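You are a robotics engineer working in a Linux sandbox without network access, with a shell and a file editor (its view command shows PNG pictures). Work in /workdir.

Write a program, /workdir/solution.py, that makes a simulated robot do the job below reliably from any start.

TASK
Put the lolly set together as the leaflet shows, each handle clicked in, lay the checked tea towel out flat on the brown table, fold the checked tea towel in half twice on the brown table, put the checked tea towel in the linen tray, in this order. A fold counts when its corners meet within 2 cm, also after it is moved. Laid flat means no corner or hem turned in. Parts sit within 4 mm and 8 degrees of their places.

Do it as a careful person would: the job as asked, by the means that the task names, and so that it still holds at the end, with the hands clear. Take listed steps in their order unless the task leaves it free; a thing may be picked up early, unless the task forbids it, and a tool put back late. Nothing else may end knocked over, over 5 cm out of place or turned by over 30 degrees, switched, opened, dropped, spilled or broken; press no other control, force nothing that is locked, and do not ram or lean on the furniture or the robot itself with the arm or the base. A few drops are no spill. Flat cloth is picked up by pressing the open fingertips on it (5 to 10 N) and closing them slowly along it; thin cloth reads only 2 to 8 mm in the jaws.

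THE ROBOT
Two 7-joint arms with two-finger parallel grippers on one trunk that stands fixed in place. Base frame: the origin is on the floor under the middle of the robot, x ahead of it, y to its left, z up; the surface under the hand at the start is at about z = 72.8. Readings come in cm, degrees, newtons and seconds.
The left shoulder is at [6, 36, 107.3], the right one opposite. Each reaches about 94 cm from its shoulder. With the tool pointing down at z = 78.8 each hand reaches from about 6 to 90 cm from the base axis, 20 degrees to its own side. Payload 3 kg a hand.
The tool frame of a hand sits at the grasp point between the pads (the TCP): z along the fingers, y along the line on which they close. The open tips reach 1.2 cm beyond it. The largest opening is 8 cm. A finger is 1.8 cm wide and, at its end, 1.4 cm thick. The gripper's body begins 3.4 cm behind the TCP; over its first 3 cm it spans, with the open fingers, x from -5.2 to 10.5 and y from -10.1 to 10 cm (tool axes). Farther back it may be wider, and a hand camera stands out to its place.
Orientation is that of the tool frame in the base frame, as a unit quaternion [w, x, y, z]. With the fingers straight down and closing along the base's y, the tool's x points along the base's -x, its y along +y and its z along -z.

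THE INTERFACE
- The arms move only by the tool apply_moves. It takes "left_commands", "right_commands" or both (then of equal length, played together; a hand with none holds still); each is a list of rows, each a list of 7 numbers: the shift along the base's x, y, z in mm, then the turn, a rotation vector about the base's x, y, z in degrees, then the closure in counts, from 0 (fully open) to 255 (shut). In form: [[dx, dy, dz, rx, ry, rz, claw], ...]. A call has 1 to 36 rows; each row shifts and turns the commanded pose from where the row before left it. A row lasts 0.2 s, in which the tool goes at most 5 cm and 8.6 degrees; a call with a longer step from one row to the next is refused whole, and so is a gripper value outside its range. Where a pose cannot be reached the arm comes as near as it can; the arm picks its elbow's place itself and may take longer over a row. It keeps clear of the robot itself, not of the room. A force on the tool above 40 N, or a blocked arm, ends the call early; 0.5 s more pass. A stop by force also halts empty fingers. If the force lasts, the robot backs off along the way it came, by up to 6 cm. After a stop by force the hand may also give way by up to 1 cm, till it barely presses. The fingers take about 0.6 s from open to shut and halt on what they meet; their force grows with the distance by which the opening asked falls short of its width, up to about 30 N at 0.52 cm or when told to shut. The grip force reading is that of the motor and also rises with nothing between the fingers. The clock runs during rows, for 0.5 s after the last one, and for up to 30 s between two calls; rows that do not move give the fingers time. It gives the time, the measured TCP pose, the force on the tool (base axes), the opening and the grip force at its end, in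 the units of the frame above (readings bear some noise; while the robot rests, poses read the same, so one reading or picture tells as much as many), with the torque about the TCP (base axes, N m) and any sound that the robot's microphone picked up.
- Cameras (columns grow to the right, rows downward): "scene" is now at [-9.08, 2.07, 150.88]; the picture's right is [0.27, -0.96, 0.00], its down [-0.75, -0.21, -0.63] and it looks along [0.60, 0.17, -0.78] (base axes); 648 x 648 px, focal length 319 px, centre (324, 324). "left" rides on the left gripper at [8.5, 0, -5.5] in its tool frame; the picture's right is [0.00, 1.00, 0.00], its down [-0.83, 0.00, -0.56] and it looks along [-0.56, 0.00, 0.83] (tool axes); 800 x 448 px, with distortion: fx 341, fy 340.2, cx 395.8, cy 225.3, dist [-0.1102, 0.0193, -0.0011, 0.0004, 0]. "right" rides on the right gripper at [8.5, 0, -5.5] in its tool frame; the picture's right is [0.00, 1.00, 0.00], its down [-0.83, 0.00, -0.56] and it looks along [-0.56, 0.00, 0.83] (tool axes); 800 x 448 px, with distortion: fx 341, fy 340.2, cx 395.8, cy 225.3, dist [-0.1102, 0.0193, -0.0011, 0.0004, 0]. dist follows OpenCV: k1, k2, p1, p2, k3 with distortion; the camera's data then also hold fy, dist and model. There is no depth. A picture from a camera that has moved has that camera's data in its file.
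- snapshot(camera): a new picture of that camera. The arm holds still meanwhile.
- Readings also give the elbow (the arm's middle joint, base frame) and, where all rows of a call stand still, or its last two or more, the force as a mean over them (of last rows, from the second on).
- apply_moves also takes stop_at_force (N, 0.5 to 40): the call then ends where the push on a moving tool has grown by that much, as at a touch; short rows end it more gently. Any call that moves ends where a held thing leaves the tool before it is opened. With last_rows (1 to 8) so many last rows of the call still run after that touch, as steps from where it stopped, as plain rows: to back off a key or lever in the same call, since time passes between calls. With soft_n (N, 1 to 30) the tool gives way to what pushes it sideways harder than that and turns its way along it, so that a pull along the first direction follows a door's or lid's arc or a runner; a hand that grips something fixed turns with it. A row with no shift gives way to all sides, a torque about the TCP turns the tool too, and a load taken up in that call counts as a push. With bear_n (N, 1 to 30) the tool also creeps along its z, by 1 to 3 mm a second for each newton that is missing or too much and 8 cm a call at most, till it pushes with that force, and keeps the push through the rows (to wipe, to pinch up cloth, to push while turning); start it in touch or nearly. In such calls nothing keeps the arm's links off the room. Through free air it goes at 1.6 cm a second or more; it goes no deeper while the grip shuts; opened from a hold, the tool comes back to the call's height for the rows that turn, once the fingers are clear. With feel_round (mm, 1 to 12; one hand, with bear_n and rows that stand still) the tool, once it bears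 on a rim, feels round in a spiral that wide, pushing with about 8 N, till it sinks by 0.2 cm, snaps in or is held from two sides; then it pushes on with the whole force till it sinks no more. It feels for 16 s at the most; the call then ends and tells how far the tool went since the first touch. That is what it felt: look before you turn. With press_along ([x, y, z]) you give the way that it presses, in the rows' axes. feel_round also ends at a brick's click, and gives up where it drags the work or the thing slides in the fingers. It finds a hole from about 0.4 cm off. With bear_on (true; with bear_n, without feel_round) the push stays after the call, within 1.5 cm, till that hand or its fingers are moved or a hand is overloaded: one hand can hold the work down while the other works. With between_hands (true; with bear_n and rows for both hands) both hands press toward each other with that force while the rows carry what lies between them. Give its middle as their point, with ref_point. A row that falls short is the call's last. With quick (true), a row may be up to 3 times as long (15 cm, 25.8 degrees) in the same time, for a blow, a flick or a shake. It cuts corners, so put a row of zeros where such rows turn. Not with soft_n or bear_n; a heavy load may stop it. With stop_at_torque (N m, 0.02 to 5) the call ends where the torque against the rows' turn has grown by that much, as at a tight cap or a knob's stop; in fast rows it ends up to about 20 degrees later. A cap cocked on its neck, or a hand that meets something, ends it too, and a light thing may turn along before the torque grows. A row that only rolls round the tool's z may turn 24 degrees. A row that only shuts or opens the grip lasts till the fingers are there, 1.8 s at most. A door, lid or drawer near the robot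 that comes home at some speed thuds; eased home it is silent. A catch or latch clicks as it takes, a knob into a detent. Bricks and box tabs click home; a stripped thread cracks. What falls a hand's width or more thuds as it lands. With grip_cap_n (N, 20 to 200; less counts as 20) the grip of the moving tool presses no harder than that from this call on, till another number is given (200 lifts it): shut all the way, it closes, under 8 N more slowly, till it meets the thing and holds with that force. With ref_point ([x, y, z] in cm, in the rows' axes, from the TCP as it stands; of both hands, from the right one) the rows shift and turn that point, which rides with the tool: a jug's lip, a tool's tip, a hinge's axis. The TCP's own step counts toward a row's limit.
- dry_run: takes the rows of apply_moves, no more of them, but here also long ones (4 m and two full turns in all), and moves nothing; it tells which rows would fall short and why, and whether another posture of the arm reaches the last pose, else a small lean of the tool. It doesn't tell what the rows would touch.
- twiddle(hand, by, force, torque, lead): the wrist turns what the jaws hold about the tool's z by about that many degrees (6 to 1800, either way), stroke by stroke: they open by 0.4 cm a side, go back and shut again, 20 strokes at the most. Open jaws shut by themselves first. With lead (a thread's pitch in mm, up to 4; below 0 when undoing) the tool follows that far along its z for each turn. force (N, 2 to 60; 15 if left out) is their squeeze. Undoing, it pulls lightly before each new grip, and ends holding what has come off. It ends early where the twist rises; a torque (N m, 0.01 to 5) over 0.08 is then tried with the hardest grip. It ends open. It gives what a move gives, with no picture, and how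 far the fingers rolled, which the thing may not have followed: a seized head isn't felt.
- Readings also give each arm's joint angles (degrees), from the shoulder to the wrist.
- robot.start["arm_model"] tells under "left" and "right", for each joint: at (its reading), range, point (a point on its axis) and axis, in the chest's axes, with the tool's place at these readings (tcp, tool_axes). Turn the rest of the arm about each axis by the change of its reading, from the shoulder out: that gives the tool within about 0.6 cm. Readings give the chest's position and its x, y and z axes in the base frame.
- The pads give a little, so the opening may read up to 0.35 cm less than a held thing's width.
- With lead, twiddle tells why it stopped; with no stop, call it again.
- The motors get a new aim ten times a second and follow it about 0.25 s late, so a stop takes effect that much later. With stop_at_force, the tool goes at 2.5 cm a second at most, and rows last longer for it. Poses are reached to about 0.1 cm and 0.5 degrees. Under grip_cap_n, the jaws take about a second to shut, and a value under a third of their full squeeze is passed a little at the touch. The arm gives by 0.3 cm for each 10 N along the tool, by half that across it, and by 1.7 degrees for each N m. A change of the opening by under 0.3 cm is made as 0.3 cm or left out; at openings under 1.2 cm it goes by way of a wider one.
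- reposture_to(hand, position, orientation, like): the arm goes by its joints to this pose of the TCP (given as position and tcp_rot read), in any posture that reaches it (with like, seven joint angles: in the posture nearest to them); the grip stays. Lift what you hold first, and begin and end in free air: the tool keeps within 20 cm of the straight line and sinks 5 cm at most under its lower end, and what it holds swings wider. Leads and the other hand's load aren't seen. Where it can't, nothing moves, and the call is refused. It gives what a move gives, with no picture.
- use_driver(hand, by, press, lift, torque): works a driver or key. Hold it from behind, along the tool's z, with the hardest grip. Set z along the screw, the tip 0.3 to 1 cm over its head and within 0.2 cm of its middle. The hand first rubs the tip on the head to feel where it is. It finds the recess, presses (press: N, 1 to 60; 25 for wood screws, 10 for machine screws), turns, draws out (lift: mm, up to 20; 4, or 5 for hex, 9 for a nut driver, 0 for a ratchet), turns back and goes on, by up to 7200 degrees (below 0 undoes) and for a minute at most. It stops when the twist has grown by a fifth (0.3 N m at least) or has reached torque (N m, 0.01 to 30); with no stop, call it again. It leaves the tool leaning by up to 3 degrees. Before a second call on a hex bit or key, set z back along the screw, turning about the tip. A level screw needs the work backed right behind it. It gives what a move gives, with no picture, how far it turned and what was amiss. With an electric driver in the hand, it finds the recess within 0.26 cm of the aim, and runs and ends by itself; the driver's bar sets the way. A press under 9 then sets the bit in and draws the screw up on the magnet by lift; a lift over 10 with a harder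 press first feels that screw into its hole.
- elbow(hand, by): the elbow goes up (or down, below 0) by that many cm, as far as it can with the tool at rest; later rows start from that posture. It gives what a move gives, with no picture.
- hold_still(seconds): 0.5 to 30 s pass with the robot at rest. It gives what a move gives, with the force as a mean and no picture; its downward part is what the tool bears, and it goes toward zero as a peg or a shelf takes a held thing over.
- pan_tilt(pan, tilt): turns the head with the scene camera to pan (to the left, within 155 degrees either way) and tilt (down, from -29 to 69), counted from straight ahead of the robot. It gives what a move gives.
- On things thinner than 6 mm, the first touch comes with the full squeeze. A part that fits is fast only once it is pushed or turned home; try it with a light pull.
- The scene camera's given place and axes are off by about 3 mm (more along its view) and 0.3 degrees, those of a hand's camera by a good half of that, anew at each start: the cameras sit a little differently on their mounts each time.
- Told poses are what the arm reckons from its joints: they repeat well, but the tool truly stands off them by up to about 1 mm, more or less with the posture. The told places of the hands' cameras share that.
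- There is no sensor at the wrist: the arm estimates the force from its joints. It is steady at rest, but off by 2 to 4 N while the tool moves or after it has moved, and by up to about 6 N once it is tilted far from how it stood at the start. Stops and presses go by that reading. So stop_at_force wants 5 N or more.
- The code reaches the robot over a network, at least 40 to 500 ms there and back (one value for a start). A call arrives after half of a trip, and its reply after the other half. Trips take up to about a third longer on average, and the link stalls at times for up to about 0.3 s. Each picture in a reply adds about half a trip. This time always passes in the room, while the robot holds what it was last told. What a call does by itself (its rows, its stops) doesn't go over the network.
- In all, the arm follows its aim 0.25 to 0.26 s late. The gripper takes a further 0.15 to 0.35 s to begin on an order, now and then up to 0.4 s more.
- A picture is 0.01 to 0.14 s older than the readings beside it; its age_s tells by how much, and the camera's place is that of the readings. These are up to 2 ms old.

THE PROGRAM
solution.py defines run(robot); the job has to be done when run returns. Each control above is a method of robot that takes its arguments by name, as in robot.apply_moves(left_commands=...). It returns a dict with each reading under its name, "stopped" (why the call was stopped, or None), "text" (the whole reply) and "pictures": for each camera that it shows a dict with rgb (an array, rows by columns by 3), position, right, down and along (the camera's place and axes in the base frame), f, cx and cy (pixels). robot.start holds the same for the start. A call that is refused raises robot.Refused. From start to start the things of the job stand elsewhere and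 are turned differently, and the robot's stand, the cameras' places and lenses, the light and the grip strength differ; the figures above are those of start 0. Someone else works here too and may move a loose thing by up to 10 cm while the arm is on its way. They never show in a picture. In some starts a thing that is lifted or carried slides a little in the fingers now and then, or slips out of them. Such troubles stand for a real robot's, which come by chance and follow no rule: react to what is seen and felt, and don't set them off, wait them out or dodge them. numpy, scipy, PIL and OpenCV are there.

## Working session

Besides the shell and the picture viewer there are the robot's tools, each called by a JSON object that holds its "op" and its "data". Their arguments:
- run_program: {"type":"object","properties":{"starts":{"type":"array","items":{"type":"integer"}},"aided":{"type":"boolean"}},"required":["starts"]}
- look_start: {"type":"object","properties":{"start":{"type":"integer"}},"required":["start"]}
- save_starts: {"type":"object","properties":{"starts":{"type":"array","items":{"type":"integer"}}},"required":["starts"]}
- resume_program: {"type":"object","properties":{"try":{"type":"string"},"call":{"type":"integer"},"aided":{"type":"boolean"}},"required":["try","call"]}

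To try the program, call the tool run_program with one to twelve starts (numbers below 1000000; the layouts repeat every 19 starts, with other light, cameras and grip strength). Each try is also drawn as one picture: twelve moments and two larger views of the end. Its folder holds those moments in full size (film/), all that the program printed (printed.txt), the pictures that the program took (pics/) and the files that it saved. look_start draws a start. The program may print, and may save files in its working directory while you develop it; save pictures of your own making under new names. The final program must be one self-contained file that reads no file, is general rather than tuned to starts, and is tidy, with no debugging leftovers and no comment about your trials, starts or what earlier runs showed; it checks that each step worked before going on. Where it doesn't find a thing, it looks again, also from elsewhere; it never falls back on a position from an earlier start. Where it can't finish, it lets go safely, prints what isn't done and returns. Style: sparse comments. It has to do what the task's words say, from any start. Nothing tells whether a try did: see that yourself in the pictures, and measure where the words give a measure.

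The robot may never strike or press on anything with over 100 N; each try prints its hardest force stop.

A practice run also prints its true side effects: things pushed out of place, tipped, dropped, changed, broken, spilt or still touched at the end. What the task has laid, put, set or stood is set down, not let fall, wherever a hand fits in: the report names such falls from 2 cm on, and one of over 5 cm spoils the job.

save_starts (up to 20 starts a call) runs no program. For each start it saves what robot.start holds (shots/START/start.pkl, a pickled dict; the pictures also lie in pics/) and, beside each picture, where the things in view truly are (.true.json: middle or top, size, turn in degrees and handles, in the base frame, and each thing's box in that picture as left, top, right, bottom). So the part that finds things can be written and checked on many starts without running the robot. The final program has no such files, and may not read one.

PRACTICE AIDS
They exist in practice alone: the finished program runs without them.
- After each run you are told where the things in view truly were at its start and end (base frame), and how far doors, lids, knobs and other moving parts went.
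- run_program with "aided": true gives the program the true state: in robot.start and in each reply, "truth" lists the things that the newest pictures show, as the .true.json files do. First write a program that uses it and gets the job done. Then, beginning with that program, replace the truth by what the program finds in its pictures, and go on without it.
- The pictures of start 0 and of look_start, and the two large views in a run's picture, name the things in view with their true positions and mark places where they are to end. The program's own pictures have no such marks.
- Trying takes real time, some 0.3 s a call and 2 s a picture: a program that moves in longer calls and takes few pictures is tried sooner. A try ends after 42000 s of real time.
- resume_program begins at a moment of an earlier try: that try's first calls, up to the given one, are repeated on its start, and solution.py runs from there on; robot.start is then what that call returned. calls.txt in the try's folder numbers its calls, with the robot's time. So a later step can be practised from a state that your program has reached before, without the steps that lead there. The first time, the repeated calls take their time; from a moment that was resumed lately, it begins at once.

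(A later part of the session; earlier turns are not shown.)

```bash
cd /workdir && cat src/34_fold.py src/36_stow.py src/90_run.py src/01_dev.py src/95_dev.py
```

```text
class Folding(Towel):
    """Folds by lifting the towel at both ends of its middle line and laying it down to one side."""

    ROLL_ROOM = 20

    def crease(self, place, half, *stops):
        """Ways for hands that hold a crease along the y of a place."""
        return {h: [(apply(place, [ahead, SIDE[h] * half, height]), -SIDE[h] * place[:3, 1]) for ahead, height in stops] for h in HANDS}

    def awkward(self, place, half, *aheads):
        """A rough cost of holding a crease ahead of a place: arms stretched, cramped or passing over the other hand."""
        tips, lacks = {h: apply(place, [(ahead, SIDE[h] * half, 0) for ahead in aheads]) for h in HANDS}, []
        for hand, arm in self.rig.arms.items():
            out, across = (tips[hand] - arm.shoulder) * [1, 1, 0], tips[OTHER[hand]] - tips[hand]
            aside = -SIDE[hand] * np.cross(unit(out), across)[:, 2]
            lacks += [(norm(out) - 76) / 8, (38 - norm(out)) / 10, ((out * across).sum(1) < 0) * (19 - aside) / 5]
        return (np.maximum(lacks, 0) ** 2).sum(0).max()

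    def strain(self, ways, plan):
        """How awkward it is for the arms to follow their ways from given stances."""
        try:
            return np.mean([cost for cost, _ in self.track(ways, plan)])
        except Failure:
            return np.inf

    def stroke_off(self, way, stroke, width):
        """Opens the jaws on the move, so that the rear fingers lay the pinched ridges flat."""
        rows = {hand: [] for hand in HANDS}
        for share, hand in itertools.product((0.25, 0.5, 0.75, 1, 1, 1), HANDS):
            self.rig.asked[hand] = share * width
            rows[hand].append(self.rig.row(hand, stroke / 12 * way))
        self.rig.send(rows)
        left, right = map(self.tips, HANDS)
        with contextlib.suppress(Failure):
            self.carry(self.crease(midway(left, right), norm(left - right) / 2, (stroke / 2, 1)), speed=1.0, smooth=1, settle=0)
        self.held.clear()
        self.rig.move_both({hand: shifted(backed(self.rig.pose(hand), 3), 3 * Z) for hand in HANDS}, speed=1.0)

    def half_places(self):
        """Places for the first crease, best first: the towel has to slide from there to the rim."""
        room, options = self.room, []
        things, lane = cKDTree(room.obstacles()[:, :2]), LANE.skin[LANE.skin[:, 2] < 0.1]
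        for ahead, left, turn in itertools.product((3, 7), range(-4, 36, 2), range(-90, 91, 15)):
            place = room.rim @ frame(left * Y, rot(Z, turn)) @ frame(-HALF.mean(0))
            place = shifted(place, (ahead - room.rim_distance(apply(place, HALF)).min()) * room.rim[:3, 0])
            side = self.near_end(apply(place, HALF))[0]
            free = [things.query(apply(blend(side, room.rim, share), lane)[:, :2])[0].min() for share in (0, 0.25, 0.5, 0.75)]
            cost = self.awkward(place, 16.5, -24, 0) + self.awkward(side, 10.5, 4) + norm(np.divide(gap(side, room.rim), (60, 60))) ** 2
            options.append((cost + tightness(free[0] - 2, 5.0) + tightness(min(free) - 0.5, 2.0), place))
        return [option for option in sorted(options, key=lambda option: option[0])[:12] if option[0] < np.inf]

    def near_end(self, corners):
        """The end of the folded towel that faces the rim, and the hand on the side of its hems."""
        ends = (midway(*corners[[2, 1]]), "left"), (midway(*corners[[0, 3]]), "right")
        return min(ends, key=lambda end: gap(end[0], self.room.rim)[1])

    def lifting(self, start, top, half, height):
        shares = ((0, 0.25), (0.33, 0.65), (0.67, 0.9), (1, 1))
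        return joined(*(self.crease(blend(start, top, across), half, (0, up * height)) for across, up in shares))

    def fold_once(self, corners):
        """Returns the corners of the folded towel, those of the crease first."""
        places, options = self.half_places(), []
        for grips in self.middle_grips(corners, RIDGE, NIP):
            cost, plan = self.pinch_plan(grips)
            start, half = midway(grips["left"][0], grips["right"][0]), norm(grips["left"][0] - grips["right"][0]) / 2
            for rank, place in places if plan else ():
                lift = self.lifting(start, place @ frame(-(1.15 * HALF_DROP + 4) * X), half, HALF_DROP + 4)
                lay = self.crease(place, half, (-17, HALF_DROP / 2 + 3.3), (-3, 2.5), (0, 1))
                options.append((cost + rank + self.strain(joined(lift, lay, self.crease(place, half, (6.5, 2))), plan), grips, lift, lay, place))
        log("fold options", np.array([o[0] for o in options]), np.array([p[0] for p in places])[[0, -1]])  #D
        cost, *choice = min(options, key=lambda option: option[0], default=[np.inf])
        if cost == np.inf:
            raise Failure("the arms cannot fold the towel where it lies")
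        grips, lift, lay, place = choice
        log("place", apply(inverse(self.site), place[:3, 3])[:2], round(bearing(place[:3, 0]) - bearing(self.site[:3, 0])))  #D
        if not self.pinch_sides(grips):
            raise Failure("the hands got no good hold of the towel's middle")
        self.carry(lift, speed=2.0, smooth=3)
        self.rig.rest(2.0)
        errs(self, "up 1")  #D
        self.carry(lay, speed=2.0, smooth=3)
        self.stroke_off(place[:3, 0], 6.0, 6.0)
        return apply(place, HALF)

    def check_half(self, corners):
        corners, lacks = self.measure(corners, 0.4)
        errs(self, "FOLD1", None)  #D
        excess = sides_of(corners) - [SHORT, LONG / 2] * 2
        if excess[1:].max() > 1.15 or np.abs(excess).max() > 2.5 or lacks[2:].max() > 1.2:
            raise Failure("the first fold is askew")
        return corners


def midway(left, right):
    """The level frame in the middle between two points, with its y toward the first."""
    return frame((left + right) / 2, rot(Z, bearing(left - right) - 90))


def joined(*ways):
    return {hand: [stop for way in ways for stop in way[hand]] for hand in HANDS}


# ---------------------------------------------------------------- the tray

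def locate_tray(room):
    room.park()
    for turn in (0, -15, 15):
        room.rig.turn_head(turn + (40 if room.tray is None else bearing(room.tray.pose[:3, 3])), 50)
        tray = find_tray(room.rig.look("scene"), room.table, room.tray)
        if tray:
            room.tray = Thing(TRAY_WALLS, tray.pose)
            log("tray", tray.pose[:3, 3], bearing(tray.pose[:3, 0]), [(t.get("centre"), t.get("yaw")) for t in room.rig.robot.truth if "tray" in t["name"]])  #D
            return tray.pose
    raise Failure("the tray is not to be seen")


def slide_tray(room, goal):
    """Takes a wall of the tray with the left hand and slides the tray to the goal."""
    rig, arm = room.rig, room.rig.arms["left"]
    for _ in range(4):
        now = room.tray.pose
        goal = min((goal @ frame(R=rot(Z, half)) for half in (0, 180)), key=lambda p: gap(p, now)[1])
        if gap(now, goal)[0] < 1.5 and gap(now, goal)[1] < 5:
            return
        way, options = [blend(now, goal, share) for share in np.linspace(0, 1, 9)], []
        walls = (0, 15.2), (90, 11.2), (180, 15.2), (270, 11.2)
        for (turn, reach), along, flip, lean in itertools.product(walls, (0, 5, -5), (90, -90), (0, 15, -15)):
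            hold = down(rot(Z, turn) @ [reach, along, 3.2], turn + flip, lean)
            joints, slack = arm.solve([pose @ hold for pose in way])
            if slack.min() > 4 and np.abs(np.diff(joints, axis=0)).max() < 45:
                options.append((reach / 4 + abs(along) / 5 + abs(lean) / 15 + max(25 - slack.min(), 0) / 5, hold, joints[0]))
        if not options:
            raise Failure("the tray is out of reach")
        _, hold, joints = min(options, key=lambda option: option[0])
        rig.asked["left"] = 3.2
        room.travel({"left": shifted(now @ hold, 5 * Z)}, {"left": joints})
        if not rig.probe("left", now @ hold, 0.5, 8) and rig.grip("left", 0.0, wait=2, grip_cap_n=200) > 0.15:
            log("wall", hold[:3, 3], rig.opening("left"), rig.state["left_finger_force"])  #D
            rig.move("left", [pose @ hold for pose in way[1:]], speed=1.2, turn=3.5, smooth=3)
            log("slid", rig.force("left"), rig.opening("left"), rig.state["stopped"])  #D
            room.tray.pose = rig.pose("left") @ inverse(hold)
        rig.grip("left", 3.2, wait=2)
        room.go({"left": room.raised(rig.pose("left"), 8)}, speed=2.0)
        locate_tray(room)
    raise Failure("the tray does not go where it should")


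# ---------------------------------------------------------------- the job

def put_towel_away(room):
    home, rim = locate_tray(room), Rim(room)
    room.rig.grip(HANDS, 0.0, grip_cap_n=200)
    rim.feel()
    for attempt in range(4):
        if attempt >= PAR["tries"]: break  #D
        corners = Spreading(room).spread()
        folding = Folding(room)
        try:
            side = rim.fold_again(*folding.near_end(folding.check_half(folding.fold_once(corners))))
            rim.draw_out(side)
            room.park()
            berth = rim.berth()
            errs(rim, "FOLD2")  #D
            slide_tray(room, berth @ frame(R=rot(Z, 90)))
            rim.lay_in(berth)
            return
        except Failure as trouble:
            true(folding, f"TROUBLE {trouble}")  #D
            folding.put_down()
        finally:
            room.park()
            errs(rim, "TRAY")  #D
            slide_tray(room, home)
            errs(rim, "END")  #D
    raise Failure("the towel is not neatly folded in the tray")


def do_job(room):
    room.go({h: shifted(room.rig.pose(h), [-4, 0, 10]) for h in HANDS})
    room.park()
    room.calibrate_cameras()
    room.find_furniture()
    Assembly(room).run()
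    room.park()
    dump(room, f'room{CALLS[0]}.pkl'); log("ASSEMBLED")  #D
    put_towel_away(room)


def run(robot):
    robot = Spy(robot)  #D
    room = Room(Rig(robot))
    try:
        do_job(room)
    except (Failure, robot.Refused) as trouble:
        print(f"Not done: {'' if len(room.seated) == len(SEATS) else 'the lolly set and '}the towel, as {trouble}.")
        with contextlib.suppress(Failure):
            if room.carried:
                Assembly(room).recover()
            elif room.pinched:
                Towel(room).put_down()
    with contextlib.suppress(Failure):
        room.park()
import time, pickle  #D
np.set_printoptions(precision=2, suppress=True, linewidth=220)  #D
T0, CALLS, LOGFILE = time.time(), [0, 0.0], [None]  #D
def log(*a):  #D
    print(f"[{CALLS[0]} {CALLS[1]:.0f}s {time.time() - T0:.0f}r]", *(np.round(x, 2) if isinstance(x, float) or isinstance(x, tuple) and all(isinstance(y, float) for y in x) else x for x in a), file=LOGFILE[0], flush=True)  #D
PICS, LIMIT, PAR = [0], [4200], dict(spreads=2, tries=2)  #D
def note(kind, **k):  #D
    pickle.dump(dict(k, kind=kind, pic=PICS[0], call=CALLS[0]), open("notes.pkl", "ab"))  #D
def extra(rig):  #D
    return " | ".join(l for l in rig.state["text"].split("\n") if not l.startswith(("left_", "right_", "chest", "head", "clock")) and "joints allow" not in l)  #D
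class Spy:  #D
    def __init__(self, robot):  #D
        self.robot, self.start, self.Refused, self.truth = robot, robot.start, robot.Refused, []  #D
        LOGFILE[0] = open("log.txt", "w")  #D
    def __getattr__(self, name):  #D
        def call(**k):  #D
            CALLS[0] += 1  #D
            if time.time() - T0 > LIMIT[0]: raise TimeoutError  #D
            r = getattr(self.robot, name)(**k)  #D
            CALLS[1] = r.get("clock", CALLS[1]) or CALLS[1]  #D
            if name == "snapshot":  #D
                PICS[0] += 1  #D
                self.truth = r.get("truth") or []  #D
            return r  #D
        return call  #D
def dump(room, name, **more):  #D
    t = lambda x: None if x is None else (x.shape.name, x.pose)  #D
    pickle.dump(dict({k: t(getattr(room, k)) for k in ("table", "tray", "leaflet", "stand", "block")}, loose=[t(x) for x in room.loose], seated={k: t(x) for k, x in room.seated.items()}, heap=room.heap, errors=room.rig.mount_errors, mounts=room.rig.mounts, start={k: v for k, v in room.rig.robot.start.items() if k not in ('pictures', 'text', 'truth')}, **more), open(name, "wb"))  #D
def tell(rig, text, camera=None):  #D
    camera and rig.look(camera)  #D
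    t = [t for t in rig.robot.truth if t["name"] == "checked tea towel"]  #D
    log(text, *(("| true", " ".join("%.1f,%.1f,%.1f" % tuple(c) for c in t[0]["own_corners"]), t[0]["lies_open"]) if t else ()))  #D
    return np.array(t[0]["own_corners"]) if t else None  #D
def true(S, tag, cam="scene"):  #D
    cam and S.rig.look(cam); t = [t for t in S.rig.robot.truth if t["name"] == "checked tea towel"]  #D
    c = np.array(t[0]["own_corners"]) if t else np.zeros((0, 3))  #D
    log(tag, " ".join("%.1f,%.1f,%.1f" % tuple(p) for p in apply(inverse(S.site), c)), t and t[0]["lies_open"], "tcp", *(np.round(apply(inverse(S.site), backed(S.rig.pose(h), -TIP)[:3, 3]), 1) for h in HANDS if h in S.held))  #D
    return np.array([at_height(p, S.room.z) for p in c])  #D
def errs(S, tag, cam="scene"):  #D
    cam and S.rig.look(cam); t = [t for t in S.rig.robot.truth if t["name"] == "checked tea towel"]  #D
    if not t: return log(tag, "unseen", [S.rig.opening(h) for h in HANDS])  #D
    c = apply(inverse(S.site), np.array(t[0]["own_corners"]))  #D
    near = ["%d%d:%.1f(%.1f,%.1f,%.1f)" % (i, j, norm(c[i] - c[j]), *(c[j] - c[i])) for i, j in itertools.combinations(range(4), 2) if norm(c[i] - c[j]) < 9]  #D
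    log(tag, " ".join("%.1f,%.1f,%.1f" % tuple(p) for p in c), *(near if len(near) < 3 else ["max %.1f" % norm(c[:, None] - c).max()]), [S.rig.opening(h) for h in HANDS])  #D


_run = run  #D
def run(robot):  #D
    import traceback  #D
    try: _run(robot)  #D
    except Exception as e: log(traceback.format_exc()); print("EXC", repr(e)[:80])  #D
```

```bash
cd /workdir && cat src/30_cloth.py src/05_rig.py && cat old/33_flat_106.py
```

```text
# ---------------------------------------------------------------- seeing the towel

def sides_of(corners):
    return norm(np.roll(corners, -1, 0) - corners)


def inwards_of(corners):
    return unit(unit(np.roll(corners, 1, 0) - corners) + unit(np.roll(corners, -1, 0) - corners))


class Corner:
    def __init__(self, tip, inward, angle):
        self.tip, self.inward, self.angle = tip, inward, angle


class Outline:
    """The towel's rim as a picture shows it on the table, anticlockwise in even steps."""

    STEP = 0.25

    def __init__(self, room, picture, height=0.2):
        self.plan = plan = Plan(room.table.pose, (-3, 66), (-62, 62), 0.2)
        points = plan.points + height * Z
        pixels = picture.project(points)
        seen = picture.inside(pixels, 2) & (picture.depth(points) > 0)
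        seen &= sample(room.hidden(picture).astype(np.uint8), pixels, cv2.INTER_NEAREST) == 0
        stripes = sample(colour_map(picture, "check"), pixels)
        cloth = morph(seen & (np.maximum(sample(colour_map(picture, "cloth"), pixels), stripes) > 0.5), cv2.MORPH_OPEN, 1)
        self.mask = ndimage.binary_fill_holes(largest(cloth, stripes + 0.01))
        self.area = float(self.mask.sum() * plan.cell ** 2)
        if self.area < 2 or self.area > 60 and stripes[self.mask].mean() < 0.02:
            raise Failure("the towel is not to be seen")
        self.shade = np.log(sample(picture.rgb[..., 0], pixels) + 8.0, dtype=np.float32)
        self.hems = plan.points[self.mask & morph(morph(seen & ~cloth, cv2.MORPH_OPEN, 5), cv2.MORPH_DILATE, 1)]
        rim = cv2.findContours(self.mask.astype(np.uint8), cv2.RETR_EXTERNAL, cv2.CHAIN_APPROX_NONE)[0][0][::-1, 0]
        rim = ndimage.gaussian_filter1d(rim.astype(float), 1.0, axis=0, mode="wrap")
        way = np.concatenate([[0], np.cumsum(norm(np.diff(rim, axis=0)))]) * plan.cell
        rim = np.column_stack([np.interp(np.arange(0, way[-1], self.STEP), way, c) for c in rim.T])
        self.points = plan.place(rim)
        self.sure = sample(ndimage.binary_erosion(seen, iterations=3).astype(np.uint8), rim, cv2.INTER_NEAREST) > 0

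    def covers(self, points):
        return sample(self.mask.astype(np.uint8), self.plan.cells(points), cv2.INTER_NEAREST) > 0

    def corners(self, blunt=130):
        """The tips of the rim, with the way into the cloth and the angle between the edges."""
        reach = int(5 / self.STEP)
        ahead, behind = (unit(sum(np.roll(self.points, -side * k, 0) - self.points for k in range(2, reach, 2)))
                         for side in (1, -1))
        angles = np.degrees(np.arctan2(np.cross(ahead, behind)[:, 2], (ahead * behind).sum(1))) % 360
        tips = (angles == ndimage.minimum_filter1d(angles, reach, mode="wrap")) & (angles < blunt)
        tips &= ndimage.minimum_filter1d(self.sure, reach + 1, mode="wrap")
        return [Corner(self.points[k], rot(Z, angles[k] / 2) @ ahead[k], angles[k]) for k in np.flatnonzero(tips)]

    def weave(self, spot, radius):
        """The direction of the stripes round a spot, as a bearing between -45 and 45."""
        near = (norm(self.plan.points - spot) < radius) & morph(self.mask, cv2.MORPH_ERODE, 3)
        offsets, turns = self.plan.points[near] - spot, np.arange(0, 180, 3)
        if len(offsets) < 100:
            raise Failure("the towel does not lie where it was drawn")
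        shades = (self.shade[near] - self.shade[near].mean()) * np.cos(norm(offsets) / radius * np.pi / 2)
        phases = 2j * np.pi * offsets @ np.array([heading(turn) for turn in turns]).T
        strength = np.max([np.abs(shades @ np.exp(phases / period)) for period in (3.2, 3.6, 4.0, 4.4)], axis=0)
        return np.degrees(np.angle(strength ** 4 @ np.exp(4j * np.radians(turns)))) / 4

    def sheet(self):
        """Frame and size of the least rectangle round the towel."""
        middle, turn, length, width = rectangle(self.points)
        return frame(middle, rot(Z, wrap(turn - 90, 180))), length, width

    def corner_like(self, tip, inward, within):
        """The corner that best matches the expected one."""
        near = [c for c in self.corners(150) if norm(c.tip - tip) < within and angle_between(c.inward, inward) < 75]
        if not near:
            raise Failure("a corner of the towel is not where it should be")
        return min(near, key=lambda c: (c.tip - tip) @ inward + 0.5 * norm(c.tip - tip) + max(c.angle - 95, 0) / 15)

    def square(self, tip, inward):
        """Where the hems of a corner meet when they are drawn straight on, whatever becomes of the tip itself."""
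        local = (self.hems - tip) @ np.column_stack([inward, np.cross(Z, inward), Z])
        local = local[(np.abs(norm(local) - 8.5) < 4) & (local[:, 0] > 0)]
        sides, fits = [local[side * local[:, 1] > 1] for side in (1, -1)], []
        if min(map(len, sides)) < 8:
            return tip
        for turn in range(-24, 25, 2):
            normals = np.array([heading(turn - 45), heading(turn + 45)])
            offsets = [np.median(side @ normal) for side, normal in zip(sides, normals)]
            misfit = sum(np.minimum(np.abs(s @ n - o), 0.5).mean() for s, n, o in zip(sides, normals, offsets))
            fits.append((misfit, (np.array(offsets) - 0.1) @ normals))
        misfit, meeting = min(fits, key=lambda f: f[0])
        return tip + rot(Z, bearing(inward)) @ meeting * (norm(meeting) < 3.5)

    def reach(self, tip, inward):
        """How far the cloth sticks out beyond a point near one of its corners."""
        return float(np.max((tip - self.hems[norm(self.hems - tip) < 4]) @ inward, initial=-4))

    def span(self, corner, depth):
        """Middle and width of the cloth across a corner, as far in as fingers at that depth reach."""
        across, steps = np.cross(Z, corner.inward), np.arange(-4, 4.01, 0.2)
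        lines = corner.tip + np.linspace(0, depth + 0.9, 8)[:, None, None] * corner.inward + steps[:, None] * across
        covered = np.append(steps[self.covers(lines).any(0)], 0.0)
        return corner.tip + depth * corner.inward + across * (covered.min() + covered.max()) / 2, np.ptp(covered)


class Rig:
    """The robot, driven by absolute poses."""

    def __init__(self, robot):
        self.robot = robot
        self.state, self.table, self.clicked = robot.start, None, False
        self.arms = {h: Arm(robot.start, h) for h in HANDS}
        self.asked = {h: OPEN for h in HANDS}
        self.mounts = {h: inverse(self.pose(h)) @ self.shoot(h).told for h in HANDS}
        self.mount_errors = {h: np.eye(4) for h in HANDS}

    def pose(self, hand):
        return read_pose(self.state, hand)

    def place(self, hand):
        return np.array(self.state[hand + "_position"], float)

    def opening(self, hand):
        return float(self.state[hand + "_gripper_width"])

    def force(self, hand):
        return np.array(self.state[hand + "_wrist_force"], float)

    def joints(self, hand):
        return np.array(self.state[hand + "_joint angles"], float)

    def shoot(self, camera):
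        return Picture(self.robot.snapshot(camera=camera)["pictures"][camera], camera)

    def look(self, camera):
        picture = self.shoot(camera)
        picture.table = self.table
        if camera in HANDS:
            picture.tool, picture.opening = picture.told @ inverse(self.mounts[camera]), self.opening(camera)
            picture.pose = picture.told @ self.mount_errors[camera]
        return picture

    def row(self, hand, shift=(0, 0, 0), turn=(0, 0, 0)):
        claw = float(np.clip(255 * (1 - self.asked[hand] / OPEN), 0, 255))
        return [*(10.0 * float(s) for s in shift), *map(float, turn), claw]

    def send(self, rows, **options):
        self.state = self.robot.apply_moves(**{h + "_commands": r for h, r in rows.items()}, **options)
        self.clicked |= bool(re.search("^heard.*(snap|click)", self.state["text"], re.MULTILINE))
        return self.state["stopped"]

    def play(self, tracks, widths=None, **options):
        """Runs through one pose a row for each hand, and one opening if given; returns why it stopped early, or None."""
        count = len(next(iter(tracks.values())))
        for first in range(0, count, 36):
            rows = {}
            for hand, track in tracks.items():
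                now, rows[hand] = self.pose(hand), []
                for k, goal in enumerate(track[first:first + 36], first):
                    shift, turn = goal[:3, 3] - now[:3, 3], rotvec(goal[:3, :3] @ now[:3, :3].T)
                    share = 1 / max(1, norm(shift) / 4.95, norm(turn) / 8.55)
                    self.asked[hand] = widths[k] if widths else self.asked[hand]
                    rows[hand].append(self.row(hand, shift * share, turn * share))
                    now = blend(now, goal, share)
            stopped = self.send(rows, **options)
            if stopped:
                return stopped
        return None

    def move_both(self, goals, speed=4.0, turn=8.0, settle=1, smooth=1, **options):
        """Straight moves through each hand's list of poses, in step with each other, averaged over `smooth` rows."""
        ways = {h: [self.pose(h)] + (g if isinstance(g, list) else [g]) for h, g in goals.items()}
        tracks = {h: [] for h in ways}
        for leg in range(len(next(iter(ways.values()))) - 1):
            spans = np.array([gap(way[leg], way[leg + 1]) for way in ways.values()])
            count = max(1, int(np.ceil((spans / [speed, turn]).max())))
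            for hand, way in ways.items():
                tracks[hand] += [blend(way[leg], way[leg + 1], (k + 1) / count) for k in range(count)]
        for hand, way in ways.items():
            track = np.array(way[:1] * (smooth - 1) + tracks[hand] + way[-1:] * (settle + smooth - 1))
            tracks[hand] = [frame(track[k - smooth:k, :3, 3].mean(0), track[k - 1, :3, :3]) for k in range(smooth, len(track) + 1)]
        return self.play(tracks, **options)

    def move(self, hand, goal, **options):
        return self.move_both({hand: goal}, **options)

    def probe(self, hand, goal, speed, force):
        """Moves toward the goal until something stops the hand twice at one place; tells whether it did."""
        for _ in range(6):
            before = self.place(hand)
            if not self.move(hand, goal, speed=speed, stop_at_force=force):
                return False
            if norm(self.place(hand) - before) < 0.15:
                break
            speed = min(speed, 0.16)
        return True

    def swing(self, ways, speed):
        """Follows each hand's poses, slowly where it sinks near the table, and ends in the posture of its last joints."""
        steps = np.array([[(*gap(a, b), (a[2, 3] - b[2, 3]) * (b[2, 3] < TABLE_HEIGHT + 16)) for a, b in zip(poses, poses[1:])]
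                          for poses, _ in ways.values()])
        rows = np.concatenate([[0], np.cumsum((steps / [speed, 8.2, 1.5]).max((0, 2)) + 1e-6)])
        marks = np.interp(np.linspace(0, rows[-1], int(rows[-1]) + 2)[1:-1], rows, np.arange(len(rows)))
        stopped = self.play({h: [blend(*poses[int(m):int(m) + 2], m % 1) for m in marks] + [poses[-1]] * 2
                             for h, (poses, _) in ways.items()})
        for hand, (poses, joints) in ways.items():
            drift = np.diff(self.arms[hand].balls([self.joints(hand), joints[-1]]), axis=0)[0]
            if not stopped and (norm(drift).max() > 9 or not self.is_at(hand, poses[-1])):
                if self.place(hand)[2] > TABLE_HEIGHT + 20:
                    self.reposture(hand, poses[-1], joints[-1])
                elif drift[3, 2] > 1:
                    self.state = self.robot.elbow(hand=hand, by=float(drift[3, 2]))
                    log("  elbow", hand, drift[3], np.diff(self.arms[hand].balls([self.joints(hand), joints[-1]]), axis=0)[0][3], gap(self.pose(hand), poses[-1]))  #D
        return stopped

    def is_at(self, hand, goal, within=0.5):
        shift, turn = gap(self.pose(hand), goal)
        return shift < within and turn < 6 * within

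    def reposture(self, hand, goal, joints=None):
        log("  reposture", hand, self.joints(hand)) if joints is None else 0  #D
        joints = self.arms[hand].solve(goal)[0][0] if joints is None else joints
        x, y, z, w = Rotation.from_matrix(goal[:3, :3]).as_quat().tolist()
        try:
            self.state = self.robot.reposture_to(hand=hand, position=goal[:3, 3].tolist(),
                                                 orientation=[w, x, y, z], like=joints.tolist())
        except self.robot.Refused:
            if not self.is_at(hand, goal):
                raise Failure(f"the {hand} arm finds no way to its goal") from None

    def grip(self, hands, width, wait=1, **options):
        hands = [hands] if isinstance(hands, str) else list(hands)
        for hand in hands:
            self.asked[hand] = width
        self.send({h: [self.row(h)] * (1 + wait) for h in hands}, **options)
        return self.opening(hands[0])

    def rest(self, seconds=0.5):
        self.state = self.robot.hold_still(seconds=seconds)

    def turn_head(self, pan, tilt):
        self.state = self.robot.pan_tilt(pan=float(pan), tilt=float(tilt))


class Flattening(Towel):
    """Lets big folds fall open over the rim, wipes small ones open, and turns the towel over to get at those underneath."""

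    ROLL_ROOM = 20

    def flatten(self):
        self.inspect()
        for step, cure in enumerate((self.iron, self.brush, self.iron, self.brush, self.turn_over, self.iron, self.brush, self.iron)):
            if not self.strokes and self.slack < 0.7 + 0.12 * step:
                return self.corners
            if self.strokes or cure == self.iron:
                cure()
                self.inspect()
        if self.lacks.max() > 1.6 or self.share < 0.93:
            raise Failure("the towel does not come to lie flat")
        return self.corners

    def inspect(self):
        """Notes where the corners should be, how much each lacks of its tip, how slack the hems lie and which strokes they need."""
        outline = self.overview()
        pose, length, width = outline.sheet()
        corners, rim = apply(pose, np.sign(CORNERS) * [width / 2, length / 2, 0]), cKDTree(outline.points)
        inwards = inwards_of(corners)
        ends = outline.points[np.argmin(outline.points @ inwards.T, axis=0)]
        self.corners = np.array([outline.square(*corner) for corner in zip(ends, inwards)])
        self.lacks, self.share, self.slack = ((ends - self.corners) * inwards).sum(1), outline.area / (LONG * SHORT), np.inf
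        true(self, f"SHEET {self.share:.2f} {length:.1f} {width:.1f} lacks {self.lacks} sides {sides_of(self.corners)} at {apply(inverse(self.site), pose[:3, 3])[:2]} {gap(pose, self.site)[1]:.0f} |", None)  #D
        if self.share < 0.6 or gap(pose, self.site)[1] > 30:
            raise Failure("the towel has not opened out")
        if self.share > 0.85:
            with contextlib.suppress(Failure):
                self.corners, self.lacks = self.measure(self.corners)
                self.slack = np.abs(sides_of(self.corners) - [LONG, SHORT] * 2).max()
        self.strokes = [(corner + (2 * lack + 4) * inward, corner - 1.5 * inward)
                        for corner, inward, lack in zip(self.corners, inwards, self.lacks) if lack > 0.7]
        for first, last in zip(ends, np.roll(ends, -1, 0)):
            hem, inward = np.linspace(first, last, 20)[2:-2], unit(np.cross(last - first, Z))
            dents, nearest = rim.query(hem)
            dents *= ~outline.covers(hem) & outline.sure[nearest]
            if dents.max() > 1.8:
                log("   hem", apply(inverse(self.site), hem[dents.argmax()]), dents.max())  #D
                self.strokes.append((hem[dents.argmax()] + (2 * dents.max() + 4) * inward, hem[dents.argmax()] - 2 * inward))

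    def presses(self, hand, spot, *motions):
        """Stances for pressing the shut fingers on a spot."""
        found = [stance for turn in (0, 45, 90, 135) for stance in self.stances(hand, spot, heading(turn), 0.0, *motions)[:3]]
        return sorted(found, key=lambda stance: stance.cost)

    def iron(self):
        """Hangs the towel from a ridge along its far hem, draws it over the rim onto the site and spreads the ridge out again."""
        rig, back = self.rig, -self.way(1, 0)
        if not self.pinch_sides(self.far_grips(self.corners), -midway(*self.corners[:2])[:3, 0]):
            return
        end, half = self.near + SHORT - 5.8 - RIDGE / 2, LONG / 2 - NIP
        self.carry(self.ridge(half - 0.3, (0, 16), (self.edge + 6, 33), (self.edge - 3, 35)), speed=2.5, smooth=3, settle=7)
        true(self, f"HUNG {rig.force('left')} {rig.force('right')}")  #D
        self.carry(self.ridge(half - 0.3, (self.edge - 3, 22), (self.edge + 14, 10), (end, 5)), speed=2.0, smooth=3)
        _, plan = self.together({h: [s for s in self.stances(h, self.at(end, SIDE[h] * half), self.way(0, -SIDE[h]), 0.0, frame(-3.7 * back))
                                     if s.turn == self.held[h]] for h in HANDS})
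        if not plan:
            log("NO TOUCHDOWN")  #D
            self.carry(self.ridge(half, (end, 0.6)))
            self.release(HANDS)
            return
        rig.move_both({h: shifted(heeled(s.tool, back), 1.5 * Z) for h, s in plan.items()}, speed=1.0, turn=5.0)
        for hand in HANDS:
            rig.probe(hand, shifted(rig.pose(hand), -2.1 * Z), 0.16, 6)
        true(self, f"DOWN {[round(rig.place(h)[2] - s.tool[2, 3], 2) for h, s in plan.items()]}")  #D
        self.held.clear()
        self.work_on_cloth(HANDS, RIDGE + 1.5, back)
        rig.move_both({h: shifted(rig.pose(h), 0.4 * self.way(0, SIDE[h])) for h in HANDS}, speed=0.2, settle=2)
        self.lift_off()

    def ridge(self, half, *stops):
        return {h: [(self.at(ahead, SIDE[h] * half, height), self.way(0, -SIDE[h])) for ahead, height in stops] for h in HANDS}

    def pin(self, hands):
        self.rig.move_both({hand: shifted(self.rig.pose(hand), -0.25 * Z) for hand in hands}, settle=2)

    def brush(self):
        """Pins the towel with one hand and runs the other's fingertips lightly along each stroke."""
        rig, cloth = self.rig, Hull([*(self.corners - 9 * Z), *(self.corners + 9 * Z)])
        for start, end in self.strokes:
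            options, wipes = [], {hand: self.presses(hand, start, frame(end - start)) for hand in HANDS}
            for turn, length in itertools.product((0, 20, -20, 40, -40), (22, 28)):
                spot = start + length * rot(Z, turn) @ unit(start - end)
                for hand in HANDS if cloth.distance(spot) < -2 and min([o[0] for o in options], default=9) > 1 + abs(turn) / 20 else ():
                    cost, plan = self.together({hand: wipes[hand], OTHER[hand]: self.presses(OTHER[hand], spot)})
                    options.append((cost + abs(turn) / 20, plan, hand))
            _, plan, hand = min(options, key=lambda option: option[0], default=[None] * 3)
            log("WIPE", hand, apply(inverse(self.site), end)[:2], np.array([o[0] for o in options]), plan and [round(angle_between(s.tool[:3, 2], -Z)) for s in plan.values()])  #D
            with contextlib.suppress(Failure):
                self.touch(plan, [0.0, 0.0])
                self.pin([OTHER[hand]])
                tool = shifted(rig.pose(hand), 0.08 * Z)
                rig.move(hand, [tool, tool, shifted(tool, end - start)], speed=0.7)
                log("   wiped", round(tool[2, 3] - plan[hand].tool[2, 3], 2), rig.force(OTHER[hand]))  #D
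                self.lift_off()

    def turn_over(self):
        """Lifts the towel by two ridges along its far hem and lays it down again from behind."""
        far, halves = midway(*self.corners[:2]), sides_of(self.corners)[0] / 2 - [3, 5, 7]
        grips = {half: {h: (apply(far, [-7, SIDE[h] * half, 0]), -SIDE[h] * far[:3, 1], 5.5) for h in HANDS} for half in halves}
        half = min(halves, key=lambda half: self.pinch_plan(grips[half])[0] - half / 2)
        log("FLIP", half)  #D
        if not self.pinch_sides(grips[half]):
            return
        for stops in ((-2, 12), (-12, 33), (18, 35), (22, 31)), ((14, 25), (self.near + 10, 5), (self.near + 5, 0.6)):
            self.carry({h: [(self.at(ahead, SIDE[h] * (half - 0.2), height), self.way(0, -SIDE[h])) for ahead, height in stops]
                        for h in HANDS}, speed=2.5, smooth=3, settle=7)
        self.release(HANDS, 3.0)
```

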